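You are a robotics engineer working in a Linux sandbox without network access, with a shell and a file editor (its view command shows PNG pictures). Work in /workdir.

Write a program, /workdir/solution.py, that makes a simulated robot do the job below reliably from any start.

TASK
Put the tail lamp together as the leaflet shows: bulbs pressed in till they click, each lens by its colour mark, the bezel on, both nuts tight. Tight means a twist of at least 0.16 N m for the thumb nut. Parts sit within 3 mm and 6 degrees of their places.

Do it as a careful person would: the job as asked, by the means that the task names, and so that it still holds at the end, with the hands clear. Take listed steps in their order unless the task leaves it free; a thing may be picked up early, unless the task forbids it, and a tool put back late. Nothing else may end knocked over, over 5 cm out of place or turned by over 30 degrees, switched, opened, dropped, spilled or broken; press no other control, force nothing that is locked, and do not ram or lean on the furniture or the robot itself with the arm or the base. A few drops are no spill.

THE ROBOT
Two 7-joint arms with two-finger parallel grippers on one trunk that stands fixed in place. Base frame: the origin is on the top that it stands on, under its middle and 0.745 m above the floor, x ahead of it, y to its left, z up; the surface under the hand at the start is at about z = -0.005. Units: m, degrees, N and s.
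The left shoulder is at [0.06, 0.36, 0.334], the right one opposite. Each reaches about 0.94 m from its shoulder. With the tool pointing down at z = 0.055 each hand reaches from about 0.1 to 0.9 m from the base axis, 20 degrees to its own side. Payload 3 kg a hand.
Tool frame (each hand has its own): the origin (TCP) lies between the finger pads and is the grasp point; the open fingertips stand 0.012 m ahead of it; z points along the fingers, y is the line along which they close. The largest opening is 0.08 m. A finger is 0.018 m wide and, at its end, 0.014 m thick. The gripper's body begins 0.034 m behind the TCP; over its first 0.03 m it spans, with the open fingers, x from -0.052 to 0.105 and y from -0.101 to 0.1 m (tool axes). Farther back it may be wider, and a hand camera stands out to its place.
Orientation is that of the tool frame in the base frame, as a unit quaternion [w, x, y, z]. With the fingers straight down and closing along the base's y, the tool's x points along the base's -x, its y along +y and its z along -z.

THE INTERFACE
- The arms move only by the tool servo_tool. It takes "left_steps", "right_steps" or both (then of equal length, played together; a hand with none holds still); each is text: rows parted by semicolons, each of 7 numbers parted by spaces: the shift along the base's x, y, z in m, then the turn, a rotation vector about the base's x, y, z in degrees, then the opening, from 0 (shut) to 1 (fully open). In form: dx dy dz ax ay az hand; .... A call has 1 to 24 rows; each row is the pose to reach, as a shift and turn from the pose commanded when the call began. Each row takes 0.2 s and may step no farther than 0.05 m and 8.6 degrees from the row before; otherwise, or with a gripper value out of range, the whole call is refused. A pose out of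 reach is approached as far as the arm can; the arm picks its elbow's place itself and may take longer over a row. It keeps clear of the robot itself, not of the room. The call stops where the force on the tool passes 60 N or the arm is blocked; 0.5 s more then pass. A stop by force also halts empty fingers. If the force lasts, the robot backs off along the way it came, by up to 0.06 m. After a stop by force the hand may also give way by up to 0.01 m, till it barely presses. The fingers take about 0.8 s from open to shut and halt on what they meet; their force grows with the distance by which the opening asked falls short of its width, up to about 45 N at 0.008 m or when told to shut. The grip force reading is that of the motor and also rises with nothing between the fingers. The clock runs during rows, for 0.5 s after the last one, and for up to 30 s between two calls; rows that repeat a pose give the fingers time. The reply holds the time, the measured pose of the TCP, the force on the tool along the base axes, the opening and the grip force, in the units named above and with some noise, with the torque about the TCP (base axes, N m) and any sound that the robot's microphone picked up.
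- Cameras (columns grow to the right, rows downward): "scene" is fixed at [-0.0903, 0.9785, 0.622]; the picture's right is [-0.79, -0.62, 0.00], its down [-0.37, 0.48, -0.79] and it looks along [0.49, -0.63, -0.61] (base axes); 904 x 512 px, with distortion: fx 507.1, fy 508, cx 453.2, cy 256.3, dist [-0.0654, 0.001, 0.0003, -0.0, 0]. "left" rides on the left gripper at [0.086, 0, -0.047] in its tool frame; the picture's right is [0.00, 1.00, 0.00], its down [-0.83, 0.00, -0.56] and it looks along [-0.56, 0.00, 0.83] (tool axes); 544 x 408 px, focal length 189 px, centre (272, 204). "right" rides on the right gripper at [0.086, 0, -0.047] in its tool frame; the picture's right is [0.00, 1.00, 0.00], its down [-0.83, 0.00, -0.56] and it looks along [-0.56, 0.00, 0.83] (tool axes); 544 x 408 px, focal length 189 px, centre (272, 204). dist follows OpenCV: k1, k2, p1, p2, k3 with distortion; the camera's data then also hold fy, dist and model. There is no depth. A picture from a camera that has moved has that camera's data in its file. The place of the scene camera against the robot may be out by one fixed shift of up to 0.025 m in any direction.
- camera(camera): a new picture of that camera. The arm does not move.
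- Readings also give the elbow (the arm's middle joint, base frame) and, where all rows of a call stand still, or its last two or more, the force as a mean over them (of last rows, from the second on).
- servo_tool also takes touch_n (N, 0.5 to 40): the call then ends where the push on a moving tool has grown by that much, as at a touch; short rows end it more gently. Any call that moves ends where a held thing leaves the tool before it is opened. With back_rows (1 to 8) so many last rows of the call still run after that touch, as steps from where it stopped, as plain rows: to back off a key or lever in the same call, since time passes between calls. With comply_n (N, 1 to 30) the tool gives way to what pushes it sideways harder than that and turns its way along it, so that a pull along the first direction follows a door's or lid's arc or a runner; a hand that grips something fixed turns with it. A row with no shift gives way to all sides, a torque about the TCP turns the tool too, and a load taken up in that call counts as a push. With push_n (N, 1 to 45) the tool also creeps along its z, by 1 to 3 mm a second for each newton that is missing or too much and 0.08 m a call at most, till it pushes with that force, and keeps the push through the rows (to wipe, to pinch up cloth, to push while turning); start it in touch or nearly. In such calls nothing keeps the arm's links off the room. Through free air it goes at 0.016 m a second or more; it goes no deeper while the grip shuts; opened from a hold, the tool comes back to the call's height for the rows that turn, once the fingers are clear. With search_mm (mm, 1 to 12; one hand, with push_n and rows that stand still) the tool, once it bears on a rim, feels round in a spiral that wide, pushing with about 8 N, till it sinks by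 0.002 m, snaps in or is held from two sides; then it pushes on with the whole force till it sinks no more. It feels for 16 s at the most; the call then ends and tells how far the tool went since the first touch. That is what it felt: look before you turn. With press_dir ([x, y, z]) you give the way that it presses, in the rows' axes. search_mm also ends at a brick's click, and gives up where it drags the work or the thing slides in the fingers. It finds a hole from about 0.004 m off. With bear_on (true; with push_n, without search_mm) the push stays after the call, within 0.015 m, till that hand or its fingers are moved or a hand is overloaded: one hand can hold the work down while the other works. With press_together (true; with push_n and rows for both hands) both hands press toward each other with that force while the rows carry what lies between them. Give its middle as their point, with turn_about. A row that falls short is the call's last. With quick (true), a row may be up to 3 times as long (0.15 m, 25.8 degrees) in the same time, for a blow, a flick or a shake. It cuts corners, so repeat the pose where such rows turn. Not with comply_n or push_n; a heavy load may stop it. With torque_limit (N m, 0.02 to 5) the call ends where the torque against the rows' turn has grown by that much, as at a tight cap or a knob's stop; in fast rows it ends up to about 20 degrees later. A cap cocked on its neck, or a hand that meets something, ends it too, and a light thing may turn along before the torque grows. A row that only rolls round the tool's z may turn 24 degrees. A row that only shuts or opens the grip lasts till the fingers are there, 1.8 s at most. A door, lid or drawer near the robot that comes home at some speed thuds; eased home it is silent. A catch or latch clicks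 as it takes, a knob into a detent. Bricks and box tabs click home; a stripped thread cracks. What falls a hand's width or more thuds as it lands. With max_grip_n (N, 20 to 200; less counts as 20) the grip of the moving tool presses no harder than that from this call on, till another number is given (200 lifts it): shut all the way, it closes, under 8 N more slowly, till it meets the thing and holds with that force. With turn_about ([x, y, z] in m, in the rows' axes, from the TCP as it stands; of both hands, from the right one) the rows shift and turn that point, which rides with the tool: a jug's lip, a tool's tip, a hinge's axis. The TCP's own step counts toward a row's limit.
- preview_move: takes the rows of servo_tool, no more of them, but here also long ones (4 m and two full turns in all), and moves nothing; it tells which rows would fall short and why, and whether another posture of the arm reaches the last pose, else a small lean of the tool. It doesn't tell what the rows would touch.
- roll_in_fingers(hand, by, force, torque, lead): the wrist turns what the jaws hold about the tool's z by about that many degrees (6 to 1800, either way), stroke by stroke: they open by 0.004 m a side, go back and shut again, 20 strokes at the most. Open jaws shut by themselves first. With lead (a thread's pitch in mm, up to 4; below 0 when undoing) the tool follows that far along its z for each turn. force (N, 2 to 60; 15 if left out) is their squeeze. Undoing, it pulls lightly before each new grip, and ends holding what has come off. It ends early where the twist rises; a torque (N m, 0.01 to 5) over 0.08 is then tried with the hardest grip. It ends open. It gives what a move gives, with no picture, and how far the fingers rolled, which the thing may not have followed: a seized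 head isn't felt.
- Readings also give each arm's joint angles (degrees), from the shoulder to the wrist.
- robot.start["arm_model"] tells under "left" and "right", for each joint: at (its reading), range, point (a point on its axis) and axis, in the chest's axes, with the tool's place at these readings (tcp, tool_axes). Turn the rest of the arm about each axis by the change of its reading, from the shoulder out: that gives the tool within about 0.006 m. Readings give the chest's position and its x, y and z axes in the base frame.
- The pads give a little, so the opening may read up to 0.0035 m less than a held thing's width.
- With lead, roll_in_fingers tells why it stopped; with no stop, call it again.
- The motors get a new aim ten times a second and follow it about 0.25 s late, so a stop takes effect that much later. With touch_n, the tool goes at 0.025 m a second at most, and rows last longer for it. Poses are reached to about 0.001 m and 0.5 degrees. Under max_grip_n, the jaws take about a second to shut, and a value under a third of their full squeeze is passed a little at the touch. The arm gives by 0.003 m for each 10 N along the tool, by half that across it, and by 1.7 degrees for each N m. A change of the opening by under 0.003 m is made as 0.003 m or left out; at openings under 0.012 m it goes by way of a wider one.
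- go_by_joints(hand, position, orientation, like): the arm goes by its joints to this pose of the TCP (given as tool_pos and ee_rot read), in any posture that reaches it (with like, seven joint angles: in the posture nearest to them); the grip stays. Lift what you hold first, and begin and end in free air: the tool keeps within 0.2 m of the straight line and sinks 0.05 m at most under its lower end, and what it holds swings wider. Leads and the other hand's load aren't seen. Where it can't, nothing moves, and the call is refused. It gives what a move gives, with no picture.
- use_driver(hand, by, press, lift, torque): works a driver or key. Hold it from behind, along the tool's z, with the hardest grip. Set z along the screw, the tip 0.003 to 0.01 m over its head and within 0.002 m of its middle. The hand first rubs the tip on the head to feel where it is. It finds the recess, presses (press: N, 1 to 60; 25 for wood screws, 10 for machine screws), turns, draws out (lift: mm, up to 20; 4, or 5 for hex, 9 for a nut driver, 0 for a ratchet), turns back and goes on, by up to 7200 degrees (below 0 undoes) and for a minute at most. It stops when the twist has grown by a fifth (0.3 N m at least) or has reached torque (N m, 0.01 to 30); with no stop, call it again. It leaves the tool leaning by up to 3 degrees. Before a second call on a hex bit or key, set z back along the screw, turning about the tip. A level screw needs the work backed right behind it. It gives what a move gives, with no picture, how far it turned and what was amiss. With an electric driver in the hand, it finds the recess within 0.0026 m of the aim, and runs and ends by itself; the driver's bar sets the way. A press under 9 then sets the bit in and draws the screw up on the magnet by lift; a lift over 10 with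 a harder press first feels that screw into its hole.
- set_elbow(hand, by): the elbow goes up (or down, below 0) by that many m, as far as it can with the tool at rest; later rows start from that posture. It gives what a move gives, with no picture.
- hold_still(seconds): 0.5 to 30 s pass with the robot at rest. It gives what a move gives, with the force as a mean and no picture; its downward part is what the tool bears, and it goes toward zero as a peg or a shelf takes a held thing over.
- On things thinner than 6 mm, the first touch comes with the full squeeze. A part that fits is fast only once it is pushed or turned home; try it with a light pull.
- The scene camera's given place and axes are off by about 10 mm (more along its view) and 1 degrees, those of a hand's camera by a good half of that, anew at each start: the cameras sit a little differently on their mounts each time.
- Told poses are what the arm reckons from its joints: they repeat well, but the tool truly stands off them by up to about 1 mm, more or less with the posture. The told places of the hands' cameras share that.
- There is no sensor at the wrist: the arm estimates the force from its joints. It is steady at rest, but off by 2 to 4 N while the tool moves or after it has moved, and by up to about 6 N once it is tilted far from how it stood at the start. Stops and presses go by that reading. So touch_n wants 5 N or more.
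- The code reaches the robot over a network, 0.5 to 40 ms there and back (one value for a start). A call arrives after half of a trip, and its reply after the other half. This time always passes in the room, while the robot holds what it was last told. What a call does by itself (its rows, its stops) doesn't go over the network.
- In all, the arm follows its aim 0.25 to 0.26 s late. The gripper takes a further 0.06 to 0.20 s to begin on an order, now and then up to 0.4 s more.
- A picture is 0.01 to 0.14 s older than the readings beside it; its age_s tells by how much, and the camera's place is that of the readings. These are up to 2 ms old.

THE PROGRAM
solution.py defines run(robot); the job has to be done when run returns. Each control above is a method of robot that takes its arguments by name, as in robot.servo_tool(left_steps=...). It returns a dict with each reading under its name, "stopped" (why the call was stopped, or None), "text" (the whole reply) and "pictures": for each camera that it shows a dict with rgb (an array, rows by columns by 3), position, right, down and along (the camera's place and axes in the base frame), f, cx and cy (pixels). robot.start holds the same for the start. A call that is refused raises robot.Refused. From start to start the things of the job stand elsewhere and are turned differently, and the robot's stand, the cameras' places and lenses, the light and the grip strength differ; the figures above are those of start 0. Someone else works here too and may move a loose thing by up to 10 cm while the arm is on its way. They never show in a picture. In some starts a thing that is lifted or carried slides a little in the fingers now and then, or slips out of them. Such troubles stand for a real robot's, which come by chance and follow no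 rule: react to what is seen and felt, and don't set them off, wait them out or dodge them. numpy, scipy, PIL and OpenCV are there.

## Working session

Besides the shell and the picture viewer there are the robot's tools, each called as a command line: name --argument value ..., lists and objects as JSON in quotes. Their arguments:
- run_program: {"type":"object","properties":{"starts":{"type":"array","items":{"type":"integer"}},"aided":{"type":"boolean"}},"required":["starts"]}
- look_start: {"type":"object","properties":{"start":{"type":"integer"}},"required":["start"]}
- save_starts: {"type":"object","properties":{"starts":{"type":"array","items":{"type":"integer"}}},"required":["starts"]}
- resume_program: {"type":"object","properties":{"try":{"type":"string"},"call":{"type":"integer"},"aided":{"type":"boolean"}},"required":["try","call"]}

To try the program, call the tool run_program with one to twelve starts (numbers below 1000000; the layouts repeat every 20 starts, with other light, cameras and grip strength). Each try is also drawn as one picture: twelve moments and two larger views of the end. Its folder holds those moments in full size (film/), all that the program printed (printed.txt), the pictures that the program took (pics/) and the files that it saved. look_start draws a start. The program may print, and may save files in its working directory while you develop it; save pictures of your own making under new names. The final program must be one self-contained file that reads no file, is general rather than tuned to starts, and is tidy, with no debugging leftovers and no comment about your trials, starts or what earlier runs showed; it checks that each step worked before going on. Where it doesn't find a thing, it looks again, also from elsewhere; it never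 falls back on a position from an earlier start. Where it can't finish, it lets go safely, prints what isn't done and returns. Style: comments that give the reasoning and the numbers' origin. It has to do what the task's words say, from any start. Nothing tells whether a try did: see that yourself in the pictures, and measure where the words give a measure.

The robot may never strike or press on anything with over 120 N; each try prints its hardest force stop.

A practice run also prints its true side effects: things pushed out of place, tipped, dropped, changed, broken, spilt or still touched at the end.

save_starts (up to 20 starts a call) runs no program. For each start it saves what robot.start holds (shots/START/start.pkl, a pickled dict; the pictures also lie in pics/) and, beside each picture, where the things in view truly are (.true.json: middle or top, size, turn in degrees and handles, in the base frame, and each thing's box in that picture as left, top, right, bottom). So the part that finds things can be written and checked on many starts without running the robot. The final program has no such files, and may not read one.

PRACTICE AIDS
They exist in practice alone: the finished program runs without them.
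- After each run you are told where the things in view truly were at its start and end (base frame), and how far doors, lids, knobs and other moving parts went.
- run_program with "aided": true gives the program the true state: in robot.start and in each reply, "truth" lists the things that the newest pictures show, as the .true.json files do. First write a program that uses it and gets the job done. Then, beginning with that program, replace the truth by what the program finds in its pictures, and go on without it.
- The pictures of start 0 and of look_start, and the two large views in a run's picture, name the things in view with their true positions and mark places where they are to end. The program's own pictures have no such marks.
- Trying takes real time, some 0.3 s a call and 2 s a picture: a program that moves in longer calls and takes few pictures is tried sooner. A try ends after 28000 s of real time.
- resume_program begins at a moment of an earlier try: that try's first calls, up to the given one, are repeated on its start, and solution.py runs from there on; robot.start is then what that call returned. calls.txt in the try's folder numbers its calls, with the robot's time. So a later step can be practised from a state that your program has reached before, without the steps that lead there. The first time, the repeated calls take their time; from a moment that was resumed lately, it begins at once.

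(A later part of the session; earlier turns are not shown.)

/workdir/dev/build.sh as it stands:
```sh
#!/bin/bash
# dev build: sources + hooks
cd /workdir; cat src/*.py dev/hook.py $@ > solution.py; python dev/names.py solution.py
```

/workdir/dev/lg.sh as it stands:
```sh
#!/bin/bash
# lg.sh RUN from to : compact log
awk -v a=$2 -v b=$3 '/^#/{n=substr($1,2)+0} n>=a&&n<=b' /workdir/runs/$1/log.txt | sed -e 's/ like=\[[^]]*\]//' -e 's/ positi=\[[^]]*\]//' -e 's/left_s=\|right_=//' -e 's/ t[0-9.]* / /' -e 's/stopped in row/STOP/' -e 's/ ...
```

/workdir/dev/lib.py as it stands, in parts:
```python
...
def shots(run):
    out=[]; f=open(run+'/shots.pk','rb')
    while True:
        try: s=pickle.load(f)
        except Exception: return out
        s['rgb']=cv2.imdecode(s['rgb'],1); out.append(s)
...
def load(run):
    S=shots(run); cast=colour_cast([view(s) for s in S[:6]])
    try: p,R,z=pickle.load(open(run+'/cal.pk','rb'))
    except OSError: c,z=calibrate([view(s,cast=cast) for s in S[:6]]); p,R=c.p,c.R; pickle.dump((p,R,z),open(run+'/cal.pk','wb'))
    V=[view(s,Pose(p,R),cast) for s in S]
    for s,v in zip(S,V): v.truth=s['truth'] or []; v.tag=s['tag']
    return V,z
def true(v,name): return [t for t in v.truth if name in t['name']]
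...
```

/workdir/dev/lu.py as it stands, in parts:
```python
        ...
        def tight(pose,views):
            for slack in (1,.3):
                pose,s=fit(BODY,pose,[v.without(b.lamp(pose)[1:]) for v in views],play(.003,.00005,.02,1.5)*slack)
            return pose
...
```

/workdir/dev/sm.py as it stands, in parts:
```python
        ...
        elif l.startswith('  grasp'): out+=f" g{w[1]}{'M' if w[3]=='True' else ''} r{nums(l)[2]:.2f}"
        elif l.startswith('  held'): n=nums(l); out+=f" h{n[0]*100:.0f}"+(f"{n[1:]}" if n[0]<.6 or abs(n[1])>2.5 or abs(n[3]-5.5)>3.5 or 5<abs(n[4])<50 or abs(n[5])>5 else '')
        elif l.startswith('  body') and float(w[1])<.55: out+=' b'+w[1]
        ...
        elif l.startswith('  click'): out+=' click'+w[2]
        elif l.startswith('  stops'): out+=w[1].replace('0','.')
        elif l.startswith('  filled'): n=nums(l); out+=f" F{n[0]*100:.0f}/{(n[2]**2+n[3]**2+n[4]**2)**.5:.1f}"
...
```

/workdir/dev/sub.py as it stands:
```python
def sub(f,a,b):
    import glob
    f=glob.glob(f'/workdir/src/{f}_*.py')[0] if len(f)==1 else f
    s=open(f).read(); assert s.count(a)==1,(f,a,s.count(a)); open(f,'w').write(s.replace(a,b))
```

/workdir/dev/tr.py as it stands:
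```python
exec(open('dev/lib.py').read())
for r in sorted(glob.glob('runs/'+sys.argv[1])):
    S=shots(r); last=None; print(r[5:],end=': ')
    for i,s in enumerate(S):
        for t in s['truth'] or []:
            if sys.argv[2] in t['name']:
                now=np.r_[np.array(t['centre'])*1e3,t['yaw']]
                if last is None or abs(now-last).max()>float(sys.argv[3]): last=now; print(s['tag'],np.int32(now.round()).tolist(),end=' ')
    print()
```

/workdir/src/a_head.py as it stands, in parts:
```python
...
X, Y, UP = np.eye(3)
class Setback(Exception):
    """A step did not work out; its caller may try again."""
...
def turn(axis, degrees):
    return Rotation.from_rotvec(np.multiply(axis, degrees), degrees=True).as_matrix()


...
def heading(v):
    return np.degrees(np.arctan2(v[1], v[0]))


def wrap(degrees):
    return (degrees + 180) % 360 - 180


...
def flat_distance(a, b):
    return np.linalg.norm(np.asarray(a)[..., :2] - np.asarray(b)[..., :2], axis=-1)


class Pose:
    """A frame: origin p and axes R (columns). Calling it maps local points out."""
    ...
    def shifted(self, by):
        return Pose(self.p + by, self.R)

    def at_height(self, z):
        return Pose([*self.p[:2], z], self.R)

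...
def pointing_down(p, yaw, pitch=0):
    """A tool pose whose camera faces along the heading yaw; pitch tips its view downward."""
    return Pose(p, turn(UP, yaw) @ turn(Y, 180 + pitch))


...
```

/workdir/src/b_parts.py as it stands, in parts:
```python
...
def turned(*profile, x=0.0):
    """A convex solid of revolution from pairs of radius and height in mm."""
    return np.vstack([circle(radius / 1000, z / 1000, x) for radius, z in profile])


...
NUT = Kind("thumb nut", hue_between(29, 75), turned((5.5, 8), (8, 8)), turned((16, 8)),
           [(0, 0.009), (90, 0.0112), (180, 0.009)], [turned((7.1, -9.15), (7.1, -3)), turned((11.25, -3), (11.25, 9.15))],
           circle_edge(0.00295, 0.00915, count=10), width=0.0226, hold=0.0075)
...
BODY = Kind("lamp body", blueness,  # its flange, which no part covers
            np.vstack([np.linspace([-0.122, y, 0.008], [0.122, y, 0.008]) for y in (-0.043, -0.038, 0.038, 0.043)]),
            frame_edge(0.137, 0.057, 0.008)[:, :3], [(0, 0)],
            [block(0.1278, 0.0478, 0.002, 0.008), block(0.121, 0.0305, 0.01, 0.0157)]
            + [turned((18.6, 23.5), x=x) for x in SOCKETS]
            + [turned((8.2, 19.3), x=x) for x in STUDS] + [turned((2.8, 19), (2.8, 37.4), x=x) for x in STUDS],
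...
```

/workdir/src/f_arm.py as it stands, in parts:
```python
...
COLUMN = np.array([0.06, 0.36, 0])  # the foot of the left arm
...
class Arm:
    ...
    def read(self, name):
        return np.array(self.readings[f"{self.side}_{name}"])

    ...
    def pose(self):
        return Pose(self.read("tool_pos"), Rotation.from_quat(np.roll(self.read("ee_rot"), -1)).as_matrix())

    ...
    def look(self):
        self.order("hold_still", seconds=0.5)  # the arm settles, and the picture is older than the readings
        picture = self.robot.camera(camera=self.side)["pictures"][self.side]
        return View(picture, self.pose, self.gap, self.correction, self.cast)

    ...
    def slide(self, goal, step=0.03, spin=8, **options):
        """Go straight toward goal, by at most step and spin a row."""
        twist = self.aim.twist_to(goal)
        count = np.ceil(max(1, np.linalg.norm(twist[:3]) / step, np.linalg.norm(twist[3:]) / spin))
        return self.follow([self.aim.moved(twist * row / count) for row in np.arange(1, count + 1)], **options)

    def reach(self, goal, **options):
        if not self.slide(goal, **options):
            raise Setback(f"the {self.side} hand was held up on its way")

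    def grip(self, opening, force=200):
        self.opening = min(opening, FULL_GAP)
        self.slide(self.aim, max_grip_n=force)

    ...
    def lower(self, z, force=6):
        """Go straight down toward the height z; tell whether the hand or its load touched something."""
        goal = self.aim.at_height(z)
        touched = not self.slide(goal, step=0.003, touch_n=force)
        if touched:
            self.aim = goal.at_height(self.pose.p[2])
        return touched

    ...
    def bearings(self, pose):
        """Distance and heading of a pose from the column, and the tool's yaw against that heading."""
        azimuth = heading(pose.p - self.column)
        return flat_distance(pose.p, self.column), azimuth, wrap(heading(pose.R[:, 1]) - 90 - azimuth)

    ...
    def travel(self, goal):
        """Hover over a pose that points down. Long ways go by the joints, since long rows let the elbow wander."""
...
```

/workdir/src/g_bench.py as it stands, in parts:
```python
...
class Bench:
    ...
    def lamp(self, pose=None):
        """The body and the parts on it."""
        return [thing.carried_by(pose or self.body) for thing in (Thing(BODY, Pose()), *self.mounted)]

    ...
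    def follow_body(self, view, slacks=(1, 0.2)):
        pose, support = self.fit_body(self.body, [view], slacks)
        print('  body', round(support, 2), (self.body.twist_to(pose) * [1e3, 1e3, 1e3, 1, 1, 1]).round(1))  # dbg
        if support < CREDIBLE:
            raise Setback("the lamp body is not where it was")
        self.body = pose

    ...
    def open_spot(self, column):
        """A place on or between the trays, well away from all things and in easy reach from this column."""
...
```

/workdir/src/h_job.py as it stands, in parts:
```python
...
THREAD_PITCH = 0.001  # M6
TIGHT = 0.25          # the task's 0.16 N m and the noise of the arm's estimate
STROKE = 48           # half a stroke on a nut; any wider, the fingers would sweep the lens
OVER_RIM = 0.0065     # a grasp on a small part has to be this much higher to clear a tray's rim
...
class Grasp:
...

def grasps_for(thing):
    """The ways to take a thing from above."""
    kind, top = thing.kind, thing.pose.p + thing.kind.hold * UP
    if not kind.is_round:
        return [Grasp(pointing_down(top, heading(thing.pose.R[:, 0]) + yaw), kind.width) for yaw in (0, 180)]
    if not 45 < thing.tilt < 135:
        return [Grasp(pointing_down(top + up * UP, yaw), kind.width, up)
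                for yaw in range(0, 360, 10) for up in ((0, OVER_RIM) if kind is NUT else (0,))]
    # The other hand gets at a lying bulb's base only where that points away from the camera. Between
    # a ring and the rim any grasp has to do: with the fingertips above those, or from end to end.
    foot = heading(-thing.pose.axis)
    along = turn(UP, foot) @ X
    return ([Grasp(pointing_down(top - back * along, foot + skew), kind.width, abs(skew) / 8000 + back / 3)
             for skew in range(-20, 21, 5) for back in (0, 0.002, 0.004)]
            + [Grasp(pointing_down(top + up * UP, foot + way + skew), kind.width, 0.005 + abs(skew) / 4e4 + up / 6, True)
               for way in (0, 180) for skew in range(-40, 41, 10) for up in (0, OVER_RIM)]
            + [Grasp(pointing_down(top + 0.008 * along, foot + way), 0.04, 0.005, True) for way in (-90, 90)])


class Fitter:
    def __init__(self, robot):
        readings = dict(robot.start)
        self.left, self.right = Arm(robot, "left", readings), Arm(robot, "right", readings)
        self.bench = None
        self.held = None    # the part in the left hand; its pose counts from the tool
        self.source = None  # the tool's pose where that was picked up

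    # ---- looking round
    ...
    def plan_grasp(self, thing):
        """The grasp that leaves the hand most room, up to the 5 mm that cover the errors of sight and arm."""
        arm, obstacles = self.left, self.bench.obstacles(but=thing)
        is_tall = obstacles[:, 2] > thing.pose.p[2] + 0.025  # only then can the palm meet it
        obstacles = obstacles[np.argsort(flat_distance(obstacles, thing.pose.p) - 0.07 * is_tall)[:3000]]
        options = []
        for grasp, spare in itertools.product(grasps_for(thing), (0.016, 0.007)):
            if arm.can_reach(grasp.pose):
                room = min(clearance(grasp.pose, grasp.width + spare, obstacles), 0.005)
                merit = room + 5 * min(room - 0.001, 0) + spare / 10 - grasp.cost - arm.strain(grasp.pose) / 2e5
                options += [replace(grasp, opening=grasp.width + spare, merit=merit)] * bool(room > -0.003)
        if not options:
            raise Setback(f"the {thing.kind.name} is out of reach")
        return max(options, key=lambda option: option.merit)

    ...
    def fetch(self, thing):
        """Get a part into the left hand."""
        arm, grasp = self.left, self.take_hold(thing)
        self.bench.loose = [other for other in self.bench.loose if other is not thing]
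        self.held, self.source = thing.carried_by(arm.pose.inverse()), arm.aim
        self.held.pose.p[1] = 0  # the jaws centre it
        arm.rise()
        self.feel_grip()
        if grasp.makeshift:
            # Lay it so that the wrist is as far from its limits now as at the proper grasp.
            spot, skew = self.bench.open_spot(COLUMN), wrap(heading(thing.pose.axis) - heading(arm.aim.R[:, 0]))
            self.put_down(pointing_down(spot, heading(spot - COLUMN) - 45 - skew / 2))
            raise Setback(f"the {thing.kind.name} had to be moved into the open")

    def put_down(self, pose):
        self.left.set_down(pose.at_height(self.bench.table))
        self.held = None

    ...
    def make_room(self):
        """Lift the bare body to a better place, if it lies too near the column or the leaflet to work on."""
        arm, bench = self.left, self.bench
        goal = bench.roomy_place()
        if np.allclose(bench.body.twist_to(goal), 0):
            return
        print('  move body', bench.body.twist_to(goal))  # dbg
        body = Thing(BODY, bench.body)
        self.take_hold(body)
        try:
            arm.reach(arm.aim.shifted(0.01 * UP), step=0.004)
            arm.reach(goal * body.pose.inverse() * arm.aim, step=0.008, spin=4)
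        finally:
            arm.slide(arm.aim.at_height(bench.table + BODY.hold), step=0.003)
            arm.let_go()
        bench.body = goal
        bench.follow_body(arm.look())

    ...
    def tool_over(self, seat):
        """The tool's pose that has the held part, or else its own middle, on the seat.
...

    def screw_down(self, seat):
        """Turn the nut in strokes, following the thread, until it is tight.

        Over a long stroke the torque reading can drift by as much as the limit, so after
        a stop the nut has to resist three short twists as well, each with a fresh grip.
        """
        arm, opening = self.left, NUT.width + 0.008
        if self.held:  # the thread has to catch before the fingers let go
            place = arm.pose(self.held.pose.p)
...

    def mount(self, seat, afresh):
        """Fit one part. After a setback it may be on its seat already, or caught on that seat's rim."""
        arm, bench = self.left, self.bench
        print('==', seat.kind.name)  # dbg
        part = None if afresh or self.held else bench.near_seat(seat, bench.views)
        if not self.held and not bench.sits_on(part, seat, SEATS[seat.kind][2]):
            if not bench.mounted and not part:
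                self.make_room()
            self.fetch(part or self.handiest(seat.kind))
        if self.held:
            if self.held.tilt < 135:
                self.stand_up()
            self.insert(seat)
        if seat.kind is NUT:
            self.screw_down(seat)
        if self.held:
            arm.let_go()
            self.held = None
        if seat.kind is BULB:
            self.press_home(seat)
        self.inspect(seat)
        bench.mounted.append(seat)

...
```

```bash
cd /workdir && cat > dev/tilts.py <<'EOF'
exec(open('dev/lib.py').read())
import json
for r in sorted(glob.glob('runs/'+sys.argv[1])):
    try: S=shots(r)
    except Exception as e: continue
    seen={}
    for s in S:
        for t in s['truth'] or []:
            if any(k in t['name'] for k in('nut','lens','bezel')) and t['tilt']>8 and t['centre'][2]<.04: seen.setdefault((t['name'],t['tilt']),s['tag'])
    print(r[5:],seen)
EOF
python dev/tilts.py '014*'; python dev/tilts.py '0[234]0*'; python dev/tilts.py '02[45]*'
python - <<'EOF'
import json,glob
for s in range(20):
    T={}
    for f in glob.glob(f'/workdir/shots/{s}/pics/*.true.json'):
        d=json.load(open(f)); d=d if isinstance(d,list) else d.get('things',d)
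        for t in d: T[(t['name'],tuple(t['centre']))]=t
    print(s,[(t['name'].split()[-1],t['tilt'],round(((t['centre'][0]-.06)**2+(t['centre'][1]-.36)**2)**.5,2)) for t in T.values() if any(k in t['name'] for k in('nut','bulb'))])
EOF
```

```text
014_start100 {}
014_start101 {}
014_start102 {}
014_start103 {}
014_start104 {}
014_start105 {}
014_start106 {}
014_start107 {}
014_start108 {}
014_start109 {}
030_start10 {}
030_start11 {}
030_start12 {('white lens', 174): '#420'}
030_start13 {}
030_start5 {('orange lens', 178): '#439', ('orange lens', 180): '#442'}
030_start7 {('white lens', 97): '#522', ('white lens', 95): '#525'}
040_start11 {}
040_start12 {}
040_start14 {}
040_start15 {}
040_start16 {}
040_start17 {}
040_start18 {}
040_start19 {}
024_start0 {}
024_start1 {}
024_start2 {}
024_start3 {}
025_start10 {}
025_start4 {}
025_start6 {}
025_start7 {}
025_start8 {}
025_start9 {}
0 [('bulb', 78, 0.39), ('bulb', 78, 0.37), ('bulb', 78, 0.28), ('nut', 0, 0.25), ('nut', 0, 0.55)]
1 [('bulb', 78, 0.41), ('bulb', 78, 0.34), ('bulb', 78, 0.27), ('nut', 0, 0.25), ('nut', 0, 0.55)]
2 [('bulb', 78, 0.34), ('bulb', 78, 0.29), ('bulb', 78, 0.22), ('nut', 0, 0.2), ('nut', 0, 0.55)]
3 [('bulb', 78, 0.29), ('bulb', 78, 0.24), ('bulb', 78, 0.21), ('nut', 0, 0.23), ('nut', 0, 0.63)]
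4 [('bulb', 78, 0.29), ('bulb', 78, 0.3), ('bulb', 78, 0.23), ('nut', 0, 0.19), ('nut', 0, 0.64)]
5 [('bulb', 79, 0.45), ('bulb', 78, 0.36), ('bulb', 0, 0.35), ('nut', 0, 0.32), ('nut', 0, 0.58)]
6 [('bulb', 78, 0.22), ('bulb', 78, 0.27), ('bulb', 78, 0.2), ('nut', 0, 0.21), ('nut', 0, 0.64)]
7 [('bulb', 78, 0.34), ('bulb', 78, 0.37), ('bulb', 78, 0.24), ('nut', 0, 0.29)]
8 [('bulb', 78, 0.38), ('bulb', 78, 0.38), ('bulb', 78, 0.29), ('nut', 0, 0.26), ('nut', 0, 0.53)]
9 [('bulb', 78, 0.36), ('bulb', 0, 0.32), ('bulb', 78, 0.3), ('nut', 0, 0.21), ('nut', 0, 0.54)]
10 [('bulb', 78, 0.37), ('bulb', 78, 0.33), ('bulb', 78, 0.32), ('nut', 0, 0.26), ('nut', 0, 0.58)]
11 [('bulb', 78, 0.3), ('bulb', 78, 0.24), ('bulb', 78, 0.24), ('nut', 0, 0.69)]
12 [('bulb', 78, 0.26), ('bulb', 78, 0.23), ('bulb', 78, 0.24), ('nut', 0, 0.16), ('nut', 0, 0.6)]
13 [('bulb', 78, 0.39), ('bulb', 78, 0.34), ('bulb', 78, 0.27), ('nut', 0, 0.2), ('nut', 0, 0.51)]
14 [('bulb', 78, 0.37), ('bulb', 78, 0.37), ('bulb', 0, 0.32), ('nut', 0, 0.22), ('nut', 0, 0.62)]
15 [('bulb', 78, 0.34), ('bulb', 78, 0.35), ('bulb', 78, 0.29), ('nut', 0, 0.18), ('nut', 0, 0.52)]
16 [('bulb', 78, 0.34), ('bulb', 78, 0.31), ('bulb', 78, 0.26), ('nut', 0, 0.3), ('nut', 0, 0.59)]
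17 [('bulb', 78, 0.38), ('bulb', 78, 0.33), ('bulb', 78, 0.23), ('nut', 0, 0.2), ('nut', 0, 0.55)]
18 [('bulb', 78, 0.36), ('bulb', 78, 0.36), ('bulb', 78, 0.32), ('nut', 0, 0.27), ('nut', 0, 0.59)]
19 [('bulb', 78, 0.34), ('bulb', 78, 0.26), ('bulb', 0, 0.31), ('nut', 0, 0.29)]
```

```bash
cd /workdir && grep -E "left the tool|held thing" runs/0[2-4]*/log.txt | sed -e 's/ like=\[[^]]*\]//' -e 's/ q\[[^]]*\]//' -e 's/head pan.*\]//' | cut -c1-250; cat dev/sub.py
```

```text
runs/025_start10/log.txt:#353 t528.6 servo l left_s=5x[0 0 0.0909 0 0 0 0] -> [0.4102 0.493 0.115] F[-2.0 -0.4 -0.7] Tz0.18 g0.034/0.1 stopped in row 5 (left hand): the held thing left the tool;  stops so far: 2, the hardest at 125 N
runs/030_start10/log.txt:#531 t774.8 servo l left_s=6x[0 0 0.1036 0 0 0 0] -> [0.3526 -0.1438 0.0829] F[-1.2 2.3 -1.1] Tz0.03 g0.0053/0.1 stopped in row 5 (left hand): the held thing left the tool;  
runs/030_start5/log.txt:#211 t322.6 servo l left_s=6x[0 0 0.1028 0 0 0 0] -> [0.4056 0.3414 0.1155] F[1.7 -0.5 0.7] Tz-0.04 g0.0/24.0 stopped in row 6 (left hand): the held thing left the tool;  
runs/040_start14/log.txt:#265 t390.1 servo l left_s=5x[0 0 0.0924 0 0 0 0] -> [0.4311 0.4509 0.0941] F[-0.8 -2.3 -0.2] Tz-0.09 g0.0258/0.1 stopped in row 4 (left hand): the held thing left the tool;  
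runs/040_start14/log.txt:#496 t713.7 servo l left_s=5x[0 0 0.0993 0 0 0 0] -> [0.3636 -0.1826 0.0827] F[-0.4 -0.9 -0.3] Tz-0.14 g0.0/36.8 stopped in row 4 (left hand): the held thing left the tool;  
def sub(f,a,b):
    import glob
    f=glob.glob(f'/workdir/src/{f}_*.py')[0] if len(f)==1 else f
    s=open(f).read(); assert s.count(a)==1,(f,a,s.count(a)); open(f,'w').write(s.replace(a,b))
```

```bash
cd /workdir && python - <<'EOF'
exec(open('dev/sub.py').read())
s=open('src/h_job.py').read()
a=s.index('    def screw_down(self, seat):'); b=s.index('    def mount(self, seat, afresh):')
s=s[:a]+'''    def nut_resists(self, middle, half, spin, force):
        """Make one stroke on the nut, with a fresh grip; tell whether the twist rose to the limit."""
        arm = self.left
        arm.reach(middle.turned(half))
        arm.grip(0, force)
        is_there = arm.gap > NUT.width / 2
        arm.slide(middle.turned(-half), spin=spin, torque_limit=TIGHT)
        resisted = "torque" in (arm.readings["stopped"] or "")
        print('  stops', 'oX'[resisted] if force > 99 else '.1'[resisted])  # dbg
        arm.grip(NUT.width + 0.008)
        if not is_there:
            raise Setback("there is no nut on the stud")
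        return resisted

    def screw_down(self, seat):
        """Turn the nut in strokes, following the thread, until it is tight."""
        arm = self.left
        if self.held:  # the thread has to catch before the fingers let go
            place = arm.pose(self.held.pose.p)
            arm.slide(Pose(place, turn(UP, -STROKE)) * arm.aim.shifted(-place), torque_limit=TIGHT)
            arm.grip(NUT.width + 0.008)
            place, self.held = place + NUT.hold * UP, None
        else:
            arm.grip(NUT.width + 0.008)
            arm.travel(self.tool_over(seat))
            self.bench.follow_body(arm.look())
            arm.travel(self.tool_over(seat))
            arm.lower(self.tool_over(seat).p[2] + 0.002)
            place = arm.pose.p
        lowest = self.tool_over(seat)
        for stroke in range(50):
            height = place[2] - stroke * THREAD_PITCH * STROKE / 180
            middle = Pose(place, lowest.R).at_height(max(height, lowest.p[2]))
            # Fast strokes get a limited grip that slips, or their jolt at the stop would turn the whole lamp.
            may_be_down = self.nut_resists(middle, STROKE, 8, 35) or height < lowest.p[2]
            # Over a long stroke the torque reading drifts too much to be proof; over a short one it doesn't.
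            if may_be_down and all(self.nut_resists(middle, 7, 2, 200) for _ in range(3)):
                return
        raise Setback("the nut did not come tight")

'''+s[b:]
open('src/h_job.py','w').write(s)
sub('h','''            arm.slide(arm.aim.at_height(bench.table + BODY.hold), step=0.003)
''','''            arm.lower(bench.table + BODY.hold - 0.005, force=10)  # till the table bears most of its weight
''')
a='''def grasps_for(thing):'''
s=open('src/h_job.py').read(); i=s.index(a); j=s.index('class Fitter:')
s=s[:i]+'''def grasps_for(thing):
    """The ways to take a thing from above."""
    kind, top = thing.kind, thing.pose.p + thing.kind.hold * UP
    if not kind.is_round:
        return [Grasp(pointing_down(top, heading(thing.pose.R[:, 0]) + yaw), kind.width) for yaw in (0, 180)]
    if not 45 < thing.tilt < 135:
        return [Grasp(pointing_down(top + up * UP, yaw), kind.width, up)
                for yaw in range(0, 360, 10) for up in ((0, OVER_RIM) if kind is NUT else (0,))]
    # The other hand gets at a lying bulb's base only where that points away from the camera. Between
    # a ring and the rim any grasp has to do: with the fingertips above those, or from end to end.
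    foot = heading(-thing.pose.axis)
    along = turn(UP, foot) @ X
    return ([Grasp(pointing_down(top - back * along, foot + skew), kind.width, abs(skew) / 8000 + back / 3)
             for skew in range(-20, 21, 5) for back in (0, 0.002, 0.004)]
            + [Grasp(pointing_down(top + up * UP, foot + way + skew), kind.width, 0.005 + abs(skew) / 4e4 + up / 6, True)
               for way in (0, 180) for skew in range(-40, 41, 10) for up in (0, OVER_RIM)]
            + [Grasp(pointing_down(top + 0.008 * along, foot + way), 0.04, 0.005, True) for way in (-90, 90)])


def clear_of_column(grasp):
    """Right beside the column an upright wrist would meet it, so there the hand leans outward."""
    if flat_distance(grasp.pose.p, COLUMN) > 0.175:
        return grasp
    return replace(grasp, pose=grasp.pose * Pose(R=turn(Y, -12)), makeshift=True)


'''+s[j:]
open('src/h_job.py','w').write(s)
sub('h','itertools.product(grasps_for(thing), (0.016, 0.007))','itertools.product(map(clear_of_column, grasps_for(thing)), (0.016, 0.007))')
sub('h','''            spot, skew = self.bench.open_spot(COLUMN), wrap(heading(thing.pose.axis) - heading(arm.aim.R[:, 0]))
            self.put_down(pointing_down(spot, heading(spot - COLUMN) - 45 - skew / 2))
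''','''            spot = Pose(self.bench.open_spot(COLUMN), grasp.pose.R)
            skew = wrap(heading(thing.pose.axis) - heading(spot.R[:, 0]))
            self.put_down(spot.turned(-45 - skew / 2 - arm.bearings(spot)[2]))
''')
sub('dev/sm.py','''out+=w[1].replace('0','.')''','out+=w[1]')
sub('dev/sm.py','''abs(n[3]-5.5)>3.5''','''abs(n[3]-{'bulb:':4,'thumb':7.5,'bezel':6}.get(out[:5],-1))>3.5''')
EOF
dev/build.sh
```

```text
(no output)
```

run_program --starts '[212,218,216,200,201,202,203,204]' --aided true

```text
start 212: the program ran to its end; ended at 1405 s after 959 calls; force stops 0; side effects: none; picture: runs/044_start212/film.png
truly, at the start (base frame, m): lamp body middle [0.29, 0.156, 0.018], turned -138.0 degrees; orange lens middle [0.31, 0.464, 0.026], turned -88.0 degrees; red lens middle [0.304, 0.634, 0.026], turned -88.0 degrees; white lens middle [0.317, 0.549, 0.026], turned -88.0 degrees; chrome bezel middle [0.337, -0.109, 0.014], turned 1.0 degrees; pearl bulb middle [0.142, 0.602, 0.014], turned -132.0 degrees; pearl bulb middle [0.181, 0.559, 0.014], turned 77.0 degrees; pearl bulb middle [0.229, 0.531, 0.014], turned 127.0 degrees; thumb nut middle [0.223, 0.349, 0.008], turned 131.0 degrees; thumb nut middle [0.319, -0.185, 0.012], turned -89.0 degrees; tail lamp leaflet middle [0.568, 0.21, 0.131], turned -84.0 degrees; black parts tray middle [0.338, -0.139, 0.006], turned -89.0 degrees; black parts tray middle [0.267, 0.547, 0.006], turned -88.0 degrees
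truly, at the end (base frame, m): lamp body middle [0.289, 0.302, 0.018], turned 135.0 degrees; orange lens middle [0.328, 0.262, 0.038], turned -29.0 degrees; red lens middle [0.289, 0.302, 0.038], turned 172.0 degrees; white lens middle [0.25, 0.341, 0.038], turned 72.0 degrees; chrome bezel middle [0.289, 0.302, 0.022], turned 135.0 degrees; thumb nut middle [0.27, 0.41, 0.008], turned 136.0 degrees; thumb nut middle [0.365, 0.225, 0.035], turned 136.0 degrees; black parts tray middle [0.268, 0.563, 0.006], turned -89.0 degrees; red t-shirt middle [0.344, -0.378, 0.028], its own corners (two of the hem, then the upper outer ends) [[0.367, -0.386, 0.004], [0.336, -0.375, 0.055], [0.244, -0.387, 0.004], [0.439, -0.365, 0.004]], the middle of its top edge [0.244, -0.301, 0.006], 23% lying open; shallow basket middle [0.344, -0.365, 0.024], turned 6.0 degrees
calls 959 shots 107 cpu 64

start 218: the program ran to its end; ended at 1268 s after 799 calls; force stops 0; side effects: none; picture: runs/044_start218/film.png
truly, at the start (base frame, m): lamp body middle [0.312, 0.223, 0.011], turned 112.0 degrees; orange lens middle [0.405, 0.474, 0.019], turned -92.0 degrees; red lens middle [0.411, 0.644, 0.019], turned -92.0 degrees; white lens middle [0.418, 0.559, 0.019], turned -92.0 degrees; chrome bezel middle [0.38, -0.081, 0.007], turned -3.0 degrees; pearl bulb middle [0.283, 0.646, 0.007], turned -119.0 degrees; pearl bulb middle [0.363, 0.55, 0.007], turned -97.0 degrees; pearl bulb middle [0.34, 0.5, 0.007], turned -24.0 degrees; thumb nut middle [0.31, 0.464, 0.005], turned -92.0 degrees; black parts tray middle [0.368, 0.561, -0.001], turned -92.0 degrees; tail lamp leaflet middle [0.606, 0.203, 0.124], turned -92.0 degrees
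truly, at the end (base frame, m): lamp body middle [0.322, 0.222, 0.011], turned 107.0 degrees; red lens middle [0.322, 0.223, 0.031], turned 61.0 degrees; white lens middle [0.306, 0.276, 0.031], turned 31.0 degrees; chrome bezel middle [0.322, 0.222, 0.015], turned -73.0 degrees; thumb nut middle [0.29, 0.325, 0.028], turned -124.0 degrees; black parts tray middle [0.368, 0.561, -0.001], turned -92.0 degrees; red t-shirt middle [0.307, -0.351, 0.021], its own corners (two of the hem, then the upper outer ends) [[0.329, -0.363, -0.003], [0.3, -0.347, 0.048], [0.207, -0.347, -0.003], [0.403, -0.351, -0.003]], the middle of its top edge [0.219, -0.262, -0.001], 23% lying open; shallow basket middle [0.309, -0.338, 0.017], turned -2.0 degrees
calls 799 shots 73 cpu 45

start 216: the program ran to its end; ended at 1225 s after 773 calls; force stops 0; side effects: none; picture: runs/044_start216/film.png
truly, at the start (base frame, m): lamp body middle [0.405, 0.245, 0.014], turned 109.0 degrees; orange lens middle [0.436, 0.466, 0.023], turned -93.0 degrees; red lens middle [0.445, 0.636, 0.023], turned -93.0 degrees; white lens middle [0.451, 0.551, 0.023], turned -93.0 degrees; chrome bezel middle [0.35, -0.097, 0.01], turned -3.0 degrees; pearl bulb middle [0.286, 0.61, 0.01], turned 123.0 degrees; pearl bulb middle [0.298, 0.545, 0.01], turned -130.0 degrees; pearl bulb middle [0.28, 0.497, 0.01], turned 132.0 degrees; thumb nut middle [0.34, 0.459, 0.008], turned -93.0 degrees; thumb nut middle [0.326, -0.171, 0.008], turned -93.0 degrees; tail lamp leaflet middle [0.632, 0.177, 0.128], turned -94.0 degrees; black parts tray middle [0.401, 0.553, 0.002], turned -93.0 degrees; black parts tray middle [0.348, -0.127, 0.002], turned -93.0 degrees
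truly, at the end (base frame, m): lamp body middle [0.405, 0.246, 0.014], turned 109.0 degrees; orange lens middle [0.423, 0.193, 0.035], turned -130.0 degrees; red lens middle [0.405, 0.246, 0.035], turned -120.0 degrees; white lens middle [0.386, 0.299, 0.035], turned -151.0 degrees; chrome bezel middle [0.404, 0.246, 0.018], turned 109.0 degrees; thumb nut middle [0.369, 0.348, 0.031], turned -114.0 degrees; thumb nut middle [0.44, 0.144, 0.031], turned -67.0 degrees; black parts tray middle [0.401, 0.553, 0.002], turned -93.0 degrees; red t-shirt middle [0.32, -0.357, 0.024], its own corners (two of the hem, then the upper outer ends) [[0.341, -0.369, 0.001], [0.313, -0.353, 0.052], [0.22, -0.35, 0.0], [0.416, -0.359, 0.0]], the middle of its top edge [0.233, -0.266, 0.003], 23% lying open; shallow basket middle [0.322, -0.344, 0.02], turned -3.0 degrees
calls 773 shots 78 cpu 44

start 200: the program ran to its end; ended at 1321 s after 835 calls; force stops 0; side effects: none; picture: runs/044_start200/film.png
truly, at the start (base frame, m): lamp body middle [0.313, 0.262, 0.014], turned -58.0 degrees; orange lens middle [0.332, 0.55, 0.023], turned -86.0 degrees; red lens middle [0.32, 0.72, 0.023], turned -86.0 degrees; white lens middle [0.336, 0.635, 0.023], turned -86.0 degrees; chrome bezel middle [0.392, -0.019, 0.01], turned 3.0 degrees; pearl bulb middle [0.2, 0.724, 0.01], turned -59.0 degrees; pearl bulb middle [0.281, 0.657, 0.01], turned -15.0 degrees; pearl bulb middle [0.173, 0.62, 0.01], turned 32.0 degrees; thumb nut middle [0.238, 0.53, 0.008], turned -86.0 degrees; thumb nut middle [0.377, -0.095, 0.008], turned -87.0 degrees; tail lamp leaflet middle [0.557, 0.289, 0.128], turned -89.0 degrees; black parts tray middle [0.394, -0.049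, 0.002], turned -87.0 degrees; black parts tray middle [0.286, 0.632, 0.002], turned -86.0 degrees
truly, at the end (base frame, m): lamp body middle [0.334, 0.26, 0.014], turned -68.0 degrees; orange lens middle [0.313, 0.311, 0.035], turned 69.0 degrees; red lens middle [0.334, 0.26, 0.035], turned -20.0 degrees; white lens middle [0.356, 0.208, 0.035], turned -159.0 degrees; chrome bezel middle [0.334, 0.26, 0.018], turned -68.0 degrees; thumb nut middle [0.375, 0.16, 0.031], turned 75.0 degrees; thumb nut middle [0.293, 0.36, 0.031], turned 108.0 degrees; black parts tray middle [0.286, 0.632, 0.002], turned -86.0 degrees; tail lamp leaflet middle [0.557, 0.289, 0.128], turned -89.0 degrees; red t-shirt middle [0.32, -0.281, 0.024], its own corners (two of the hem, then the upper outer ends) [[0.343, -0.29, 0.001], [0.313, -0.278, 0.052], [0.22, -0.287, 0.0], [0.416, -0.271, 0.0]], the middle of its top edge [0.223, -0.202, 0.003], 23% lying open
calls 835 shots 72 cpu 43

start 201: the program ran to its end; ended at 1289 s after 811 calls; force stops 0; side effects: none; picture: runs/044_start201/film.png
truly, at the start (base frame, m): lamp body middle [0.275, 0.348, 0.01], turned 146.0 degrees; orange lens middle [0.341, 0.556, 0.019], turned -83.0 degrees; red lens middle [0.322, 0.725, 0.019], turned -83.0 degrees; white lens middle [0.341, 0.642, 0.019], turned -83.0 degrees; chrome bezel middle [0.375, -0.016, 0.006], turned 8.0 degrees; pearl bulb middle [0.251, 0.719, 0.007], turned -129.0 degrees; pearl bulb middle [0.199, 0.668, 0.007], turned 43.0 degrees; pearl bulb middle [0.18, 0.606, 0.007], turned 54.0 degrees; thumb nut middle [0.248, 0.532, 0.004], turned -83.0 degrees; thumb nut middle [0.365, -0.093, 0.004], turned -82.0 degrees; tail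 lamp leaflet middle [0.576, 0.305, 0.124], turned -81.0 degrees; black parts tray middle [0.292, 0.636, -0.002], turned -83.0 degrees; black parts tray middle [0.379, -0.046, -0.002], turned -82.0 degrees
truly, at the end (base frame, m): lamp body middle [0.315, 0.347, 0.01], turned 111.0 degrees; orange lens middle [0.335, 0.295, 0.031], turned -118.0 degrees; red lens middle [0.315, 0.347, 0.031], turned 52.0 degrees; white lens middle [0.295, 0.399, 0.031], turned 21.0 degrees; chrome bezel middle [0.315, 0.347, 0.014], turned -69.0 degrees; thumb nut middle [0.276, 0.447, 0.027], turned -106.0 degrees; thumb nut middle [0.354, 0.246, 0.027], turned -68.0 degrees; black parts tray middle [0.292, 0.636, -0.002], turned -83.0 degrees; tail lamp leaflet middle [0.576, 0.305, 0.124], turned -81.0 degrees
calls 811 shots 65 cpu 32

start 202: the program ran to its end; ended at 1439 s after 923 calls; force stops 0; side effects: none; picture: runs/044_start202/film.png
truly, at the start (base frame, m): lamp body middle [0.316, 0.247, 0.015], turned 159.0 degrees; orange lens middle [0.334, 0.466, 0.023], turned -84.0 degrees; red lens middle [0.315, 0.635, 0.023], turned -84.0 degrees; white lens middle [0.334, 0.552, 0.023], turned -84.0 degrees; chrome bezel middle [0.329, -0.051, 0.011], turned 4.0 degrees; pearl bulb middle [0.244, 0.649, 0.011], turned -92.0 degrees; pearl bulb middle [0.28, 0.548, 0.011], turned -23.0 degrees; pearl bulb middle [0.216, 0.518, 0.011], turned -157.0 degrees; thumb nut middle [0.241, 0.443, 0.009], turned -84.0 degrees; thumb nut middle [0.315, -0.127, 0.009], turned -86.0 degrees; tail lamp leaflet middle [0.571, 0.201, 0.128], turned -84.0 degrees; black parts tray middle [0.332, -0.081, 0.003], turned -86.0 degrees; black parts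 tray middle [0.285, 0.546, 0.003], turned -84.0 degrees; shallow basket middle [0.369, -0.317, 0.021], turned 7.0 degrees; red t-shirt middle [0.369, -0.33, 0.024], its own corners (two of the hem, then the upper outer ends) [[0.392, -0.338, 0.001], [0.361, -0.327, 0.052], [0.269, -0.34, 0.001], [0.464, -0.316, 0.001]], the middle of its top edge [0.268, -0.255, 0.003], 23% lying open
truly, at the end (base frame, m): lamp body middle [0.336, 0.248, 0.015], turned 114.0 degrees; orange lens middle [0.359, 0.197, 0.035], turned -115.0 degrees; red lens middle [0.336, 0.248, 0.035], turned 64.0 degrees; white lens middle [0.313, 0.299, 0.035], turned -165.0 degrees; chrome bezel middle [0.336, 0.248, 0.019], turned -66.0 degrees; thumb nut middle [0.292, 0.347, 0.032], turned -174.0 degrees; thumb nut middle [0.379, 0.149, 0.032], turned -64.0 degrees; black parts tray middle [0.285, 0.546, 0.003], turned -84.0 degrees; red t-shirt middle [0.369, -0.33, 0.024], its own corners (two of the hem, then the upper outer ends) [[0.392, -0.338, 0.001], [0.361, -0.327, 0.052], [0.269, -0.34, 0.001], [0.464, -0.316, 0.001]], the middle of its top edge [0.268, -0.255, 0.003], 23% lying open; shallow basket middle [0.369, -0.317, 0.021], turned 7.0 degrees
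calls 923 shots 80 cpu 53

start 203: the program ran to its end; ended at 755 s after 530 calls; force stops 0; side effects: none; picture: runs/044_start203/film.png
truly, at the start (base frame, m): lamp body middle [0.35, 0.276, 0.017], turned -81.0 degrees; orange lens middle [0.341, 0.477, 0.026], turned -83.0 degrees; red lens middle [0.319, 0.645, 0.026], turned -83.0 degrees; white lens middle [0.34, 0.562, 0.026], turned -83.0 degrees; chrome bezel middle [0.437, -0.078, 0.013], turned 4.0 degrees; pearl bulb middle [0.168, 0.634, 0.014], turned -37.0 degrees; pearl bulb middle [0.177, 0.571, 0.014], turned -118.0 degrees; pearl bulb middle [0.215, 0.495, 0.014], turned 132.0 degrees; thumb nut middle [0.267, 0.452, 0.011], turned -163.0 degrees; tail lamp leaflet middle [0.582, 0.24, 0.131], turned -83.0 degrees; black parts tray middle [0.439, -0.108, 0.005], turned -86.0 degrees
truly, at the end (base frame, m): lamp body middle [0.35, 0.276, 0.017], turned -81.0 degrees; orange lens middle [0.342, 0.331, 0.038], turned -124.0 degrees; red lens middle [0.35, 0.276, 0.038], turned 55.0 degrees; white lens middle [0.359, 0.22, 0.038], turned -154.0 degrees; chrome bezel middle [0.349, -0.074, 0.015], turned 150.0 degrees; thumb nut middle [0.267, 0.452, 0.011], turned -163.0 degrees; thumb nut middle [0.424, -0.16, 0.011], turned -87.0 degrees; black parts tray middle [0.29, 0.556, 0.005], turned -83.0 degrees; red t-shirt middle [0.373, -0.354, 0.027], its own corners (two of the hem, then the upper outer ends) [[0.396, -0.362, 0.004], [0.366, -0.351, 0.055], [0.274, -0.365, 0.003], [0.468, -0.339, 0.003]], the middle of its top edge [0.272, -0.28, 0.006], 23% lying open; shallow basket middle [0.373, -0.341, 0.023], turned 7.0 degrees
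calls 530 shots 73 cpu 54

start 204: the program ran to its end; ended at 1262 s after 782 calls; force stops 0; side effects: none; picture: runs/044_start204/film.png
truly, at the start (base frame, m): lamp body middle [0.323, 0.175, 0.012], turned 51.0 degrees; orange lens middle [0.385, 0.409, 0.02], turned -88.0 degrees; red lens middle [0.38, 0.579, 0.02], turned -88.0 degrees; white lens middle [0.392, 0.494, 0.02], turned -88.0 degrees; chrome bezel middle [0.336, -0.155, 0.008], turned 1.0 degrees; pearl bulb middle [0.264, 0.57, 0.008], turned 87.0 degrees; pearl bulb middle [0.3, 0.54, 0.008], turned 146.0 degrees; pearl bulb middle [0.231, 0.51, 0.008], turned 134.0 degrees; thumb nut middle [0.245, 0.389, 0.006], turned 25.0 degrees; thumb nut middle [0.317, -0.23, 0.006], turned -89.0 degrees; tail lamp leaflet middle [0.603, 0.068, 0.125], turned -90.0 degrees
truly, at the end (base frame, m): lamp body middle [0.322, 0.175, 0.012], turned 51.0 degrees; orange lens middle [0.287, 0.132, 0.032], turned 178.0 degrees; red lens middle [0.322, 0.175, 0.032], turned 177.0 degrees; white lens middle [0.356, 0.219, 0.032], turned 154.0 degrees; chrome bezel middle [0.322, 0.175, 0.016], turned 51.0 degrees; thumb nut middle [0.389, 0.26, 0.029], turned 69.0 degrees; thumb nut middle [0.254, 0.091, 0.029], turned -116.0 degrees; black parts tray middle [0.342, 0.492, 0.0], turned -88.0 degrees; red t-shirt middle [0.338, -0.421, 0.022], its own corners (two of the hem, then the upper outer ends) [[0.36, -0.431, -0.002], [0.331, -0.418, 0.049], [0.238, -0.423, -0.002], [0.434, -0.415, -0.002]], the middle of its top edge [0.244, -0.338, 0.0], 23% lying open; shallow basket middle [0.339, -0.408, 0.018], turned 2.0 degrees
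calls 782 shots 79 cpu 38
```

```bash
cd /workdir && python dev/sm.py '044*' | grep -E "^---|thumb|Not f|The tail|!|\[" | cut -c1-330
```

```text
--- 044_start200
bulb: fo0.28 !#192 the bulb is not where it was.
bulb: F6/2.2 g0.8M r0.27 !#248 the bulb had to be moved into the open.
thumb: g6.6 r0.56 h71 h70 s6.2.1o......1o.....1o.1o1o1o.....1XXX F72/0.2
thumb: g6.4 r0.25 h78 h91 s6.2......1o1o............1o..1XXX F79/0.3
The tail lamp is assembled.
--- 044_start201
bulb: g1.5 r0.42 h80[-2.2, 0.4, 3.7, 55.3, -10.2] h80 h86 s2.6 click35.0 F63/0.7
bulb: g0.6M r0.27 !#231 the bulb had to be moved into the open.
thumb: g6.6 r0.55 h77 h79 s5.6......................1o1XXX F80/0.3
thumb: g6.4 r0.26 h76 h72 s5.1.....1o...............o.o1XXX F76/0.2
The tail lamp is assembled.
--- 044_start202
bulb: g6.5 r0.28 g2.3 r0.29 h84[0.3, -0.3, 3.7, 55.1, 10.5] h90 h93[0.7, -0.3, 4.2, 0.2, 5.4] s2.4 click18.1 F90/1.0
bulb: g-3.7M r0.23 !#139 the bulb had to be moved into the open.
bulb: g-4.2M r0.34 !#248 the bulb had to be moved into the open.
thumb: g6.6 r0.55 h79 h79 s9.9 s5.9..1o..........1o1o1o1o..1o1o.1o.o.o1XXX F88/0.5
thumb: fo0.12 !#704 the thumb nut is not where it was.
thumb: F0/7.2 g6.6 r0.26 h82 h86 s5.7....1o....1o..1o..1o..1Xo....o.o1XXX F84/0.7
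The tail lamp is assembled.
--- 044_start203
bulb: g5.9 r0.25 h71 h91[0.7, -0.3, 8.0, -1.4, 0.1] h85[0.5, -0.3, 8.2, -1.6, -0.4] s2.3 click37.8 F66/0.7
bulb: g-0.2M r0.21 !#122 the bulb had to be moved into the open.
bulb: g-0.2 r0.29 h69[-0.1, -0.1, 4.3, 52.3, 20.7] h84 h91 s2.3 click38.7 F74/1.2
bezel: g2.1 r0.58 h37[-0.3, 0.1, 11.0, -0.3, 0.0] !#443 the bezel has shifted in the fingers. [#468  thud] [#468 LEFT TOOL] !#468 the left arm was stopped on its way.
bezel: F8/5.0 !#493 the bezel is out of reach.
bezel: F9/4.5 !#511 the bezel is out of reach.
bezel: F9/3.9 !#529 the bezel is out of reach.
Not fitted: 1 bezel, 2 thumb nut.
--- 044_start204
bulb: g-1.8M r0.31 !#126 the bulb had to be moved into the open.
bulb: g4.9 r0.29 h94[-0.1, -0.1, 4.2, 55.2, -9.5] h92 h78 s2.1 click19.9 F89/1.3
red: g6.5 r0.39 h64 h59[-0.0, -0.1, -0.9, 0.2, 0.2] s0.1 F82/0.8
thumb: g6.6 r0.64 h82 h86 s6.1.....................1XXX F84/0.2
thumb: g2.7 r0.19 fo0.1 !#539 the thumb nut is not where it was.
thumb: F0/4.2 g6.6 r0.28 h77 [#596 reach] !#596 the left hand was held up on its way. [#597 reach] [#598 reach]
thumb: F0/7.2 g6.6 r0.28 h81 h85 s5.6.....................1XXX F85/0.4
The tail lamp is assembled.
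--- 044_start212
bulb: g0.9 r0.27 h86[-3.4, 0.4, 3.7, 52.8, -19.1] h84[-0.5, 0.2, 2.4, -1.2, -6.6] h86[-0.3, -0.0, 2.6, -1.4, -7.1] s2.9 click26.2 F74/1.3
bulb: g-3.6M r0.24 !#197 the bulb had to be moved into the open.
thumb: g6.6 r0.60 h75 h86 s5.8........1Xo...1o1o.1o..1o....o.XXX b0.14 !#609 the lamp body is not where it was.
thumb: F78/0.61XXX b0.14 !#655 the lamp body is not where it was.
thumb: F80/0.91XXX F78/0.1
thumb: g-10.8 r0.21 !#722 the fingers met something beside the thumb nut.
thumb: F0/2.7 g-15.5 r0.21 [#775 reach] !#775 the left hand was held up on its way.
thumb: F0/3.2 g-11.8 r0.21 !#829 the fingers met something beside the thumb nut.
thumb: F0/4.1 g-14.6 r0.21 [#882 reach] !#882 the left hand was held up on its way.
thumb: F0/3.3 g-14.6 r0.21 [#941 reach] !#941 the left hand was held up on its way.
Not fitted: 1 thumb nut.
--- 044_start216
bulb: g3.4 r0.31 h65[-0.4, -0.1, 5.7, 56.5, -5.3] h92 h95 s2.1 click34.8 F77/0.8
bulb: g6.6 r0.27 h81[0.4, 0.2, 9.5, 55.8, -0.2] h76 h88 s2.5 click36.3 F61/0.7
bulb: g-0.8M r0.34 !#188 the bulb had to be moved into the open.
bezel: g4.8 r0.54 h40[0.3, -0.1, 11.2, 0.1, 0.0] !#369 the bezel has shifted in the fingers.
bezel: h33[-2.3, 0.2, 12.4, 0.6, -0.1] !#392 the bezel has shifted in the fingers.
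thumb: g6.6 r0.59 h86 h85 s5.8.1Xo.....1o..............1XXX F81/0.3
thumb: g6.5 r0.30 h86 h84 s6.0....1o1o.....1o........1o..1XXX F66/0.6
The tail lamp is assembled.
--- 044_start218
bulb: g6.5 r0.29 g2.8 r0.31 h96[-0.6, 0.2, 4.2, 55.0, -9.5] h83 h89 s1.1 click1.1 F74/0.8
bulb: g0.6M r0.36 !#132 the bulb had to be moved into the open.
bulb: F9/3.8 g4.4 r0.32 h82[-0.5, 0.2, 4.2, 54.2, -14.6] h84[-0.1, 0.2, 3.8, -2.0, -5.2] h82[0.1, 0.2, 3.8, -2.5, -5.9] s2.2 click10.9 F60/0.5
bulb: g-0.3M r0.36 !#242 the bulb had to be moved into the open.
bulb: F8/2.7 g4.3 r0.33 h83 h93[0.1, 0.4, 3.8, -0.1, 5.4] h88 s2.2 click0.5 F63/0.7
thumb: g6.6 r0.59 h76 h80 s6.2............1o.........1XXX F71/0.3
thumb: g6.6 r0.27 h80 h77 s5.5......................o1XXX F71/0.7
The tail lamp is assembled.
```

```bash
cd /workdir && sed -i "s/-e 's\/servo \/\/'/-e 's\/servo \/\/' -e 's\/ head pan, tilt: \\\\[[^]]*\\\\]\/\/' -e 's\/ stops so far.*\/\/'/" dev/lg.sh; dev/lg.sh 044_start212 586 609 200 | grep -E "torque=|^ " | sed 's/ q\[[^]]*\]//'; python dev/tr.py '044_start212' body 3;  dev/lg.sh 044_start212 630 700 200 | grep -E "torque=" 
```

```text
#588 l 8x[0 0 0 -0 -0 -14 0] torque=0.25 -> [0.3693 0.2289 0.0413] F[0.5 -0.2 0.0] Tz-0.25 g0.0226/36.7  
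  stops o
#592 l 12x[0 0 0 0 0 -96 0] torque=0.25 -> [0.3696 0.2286 0.0416] F[-0.4 0.3 -0.2] Tz-0.34 g0.0227/36.9  
  stops .
#596 l 8x[0 0 0 -0 -0 -14 0] torque=0.25 -> [0.3695 0.2285 0.0417] F[-0.9 0.6 0.0] Tz-0.17 g0.0228/36.9 STOP 3 (left hand): the torque grew by the amount  
  stops X
#600 l 8x[0 0 0 -0 -0 -14 0] torque=0.25 -> [0.3696 0.2286 0.0417] F[1.2 1.3 -0.7] Tz-0.36 g0.0226/37.5 STOP 3 (left hand): the torque grew by the amount  
  stops X
#604 l 7x[0 0 0 -0 -0 -14 0] torque=0.25 -> [0.3696 0.2283 0.0416] F[1.7 0.6 1.6] Tz-0.3 g0.0223/36.9 STOP 3 (left hand): the torque grew by the amount  
  stops X
  body 0.14 [-1.   0.8 -0.   0.  -0.   0.1]
044_start212: #6 [290, 156, 18, -138] #226 [240, 102, -349, -84] #236 [290, 156, 18, -138] #609 [270, 279, 18, 148] #655 [288, 301, 18, 135] 
#638 l 13x[0 0 0 -0 0 -96 0] torque=0.25 -> [0.3635 0.2223 0.044] F[0.3 0.5 0.8] Tz-0.4 g0.0223/37.1 q[32 11 -4 166 13 4 18] STOP 4 (left hand): the torque grew by the amount  
#642 l 7x[0 0 0 -0 0 -14 0] torque=0.25 -> [0.3627 0.2226 0.0435] F[1.8 0.3 -0.6] Tz-0.36 g0.0224/36.8 q[26 11 -1 166 3 3 -2] STOP 2 (left hand): the torque grew by the amount  
#646 l 8x[0 0 0 0 -0 -14 0] torque=0.25 -> [0.3625 0.2225 0.0447] F[1.6 -0.1 -1.4] Tz-0.3 g0.0223/37.4 q[26 10 -1 166 3 4 -2] STOP 2 (left hand): the torque grew by the amount  
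#650 l 8x[0 0 0 0 0 -14 0] torque=0.25 -> [0.363 0.223 0.0437] F[0.1 0.2 -0.8] Tz-0.44 g0.0223/37.2 q[27 11 -2 166 1 4 -3] STOP 3 (left hand): the torque grew by the amount  
#684 l 12x[0 0 0 0 -0 -96 0] torque=0.25 -> [0.3646 0.2248 0.0438] F[-0.2 1.0 -0.4] Tz-0.09 g0.0223/37.5 q[36 11 -7 165 17 4 14] STOP 2 (left hand): the torque grew by the amount  
#688 l 8x[0 0 0 0 0 -14 0] torque=0.25 -> [0.365 0.2248 0.0433] F[0.3 1.7 0.9] Tz-0.64 g0.0228/36.9 q[27 11 -2 166 2 3 -16] STOP 2 (left hand): the torque grew by the amount  
#692 l 8x[0 0 0 0 0 -14 0] torque=0.25 -> [0.3653 0.2247 0.0443] F[0.7 1.6 0.3] Tz-0.48 g0.0227/36.8 q[24 11 0 166 2 4 -17] STOP 3 (left hand): the torque grew by the amount  
#696 l 8x[0 0 0 0 0 -14 0] torque=0.25 -> [0.3652 0.2248 0.0442] F[0.3 1.2 -0.3] Tz-0.6 g0.0226/37.3 q[25 11 0 166 3 4 -17] STOP 2 (left hand): the torque grew by the amount  
```

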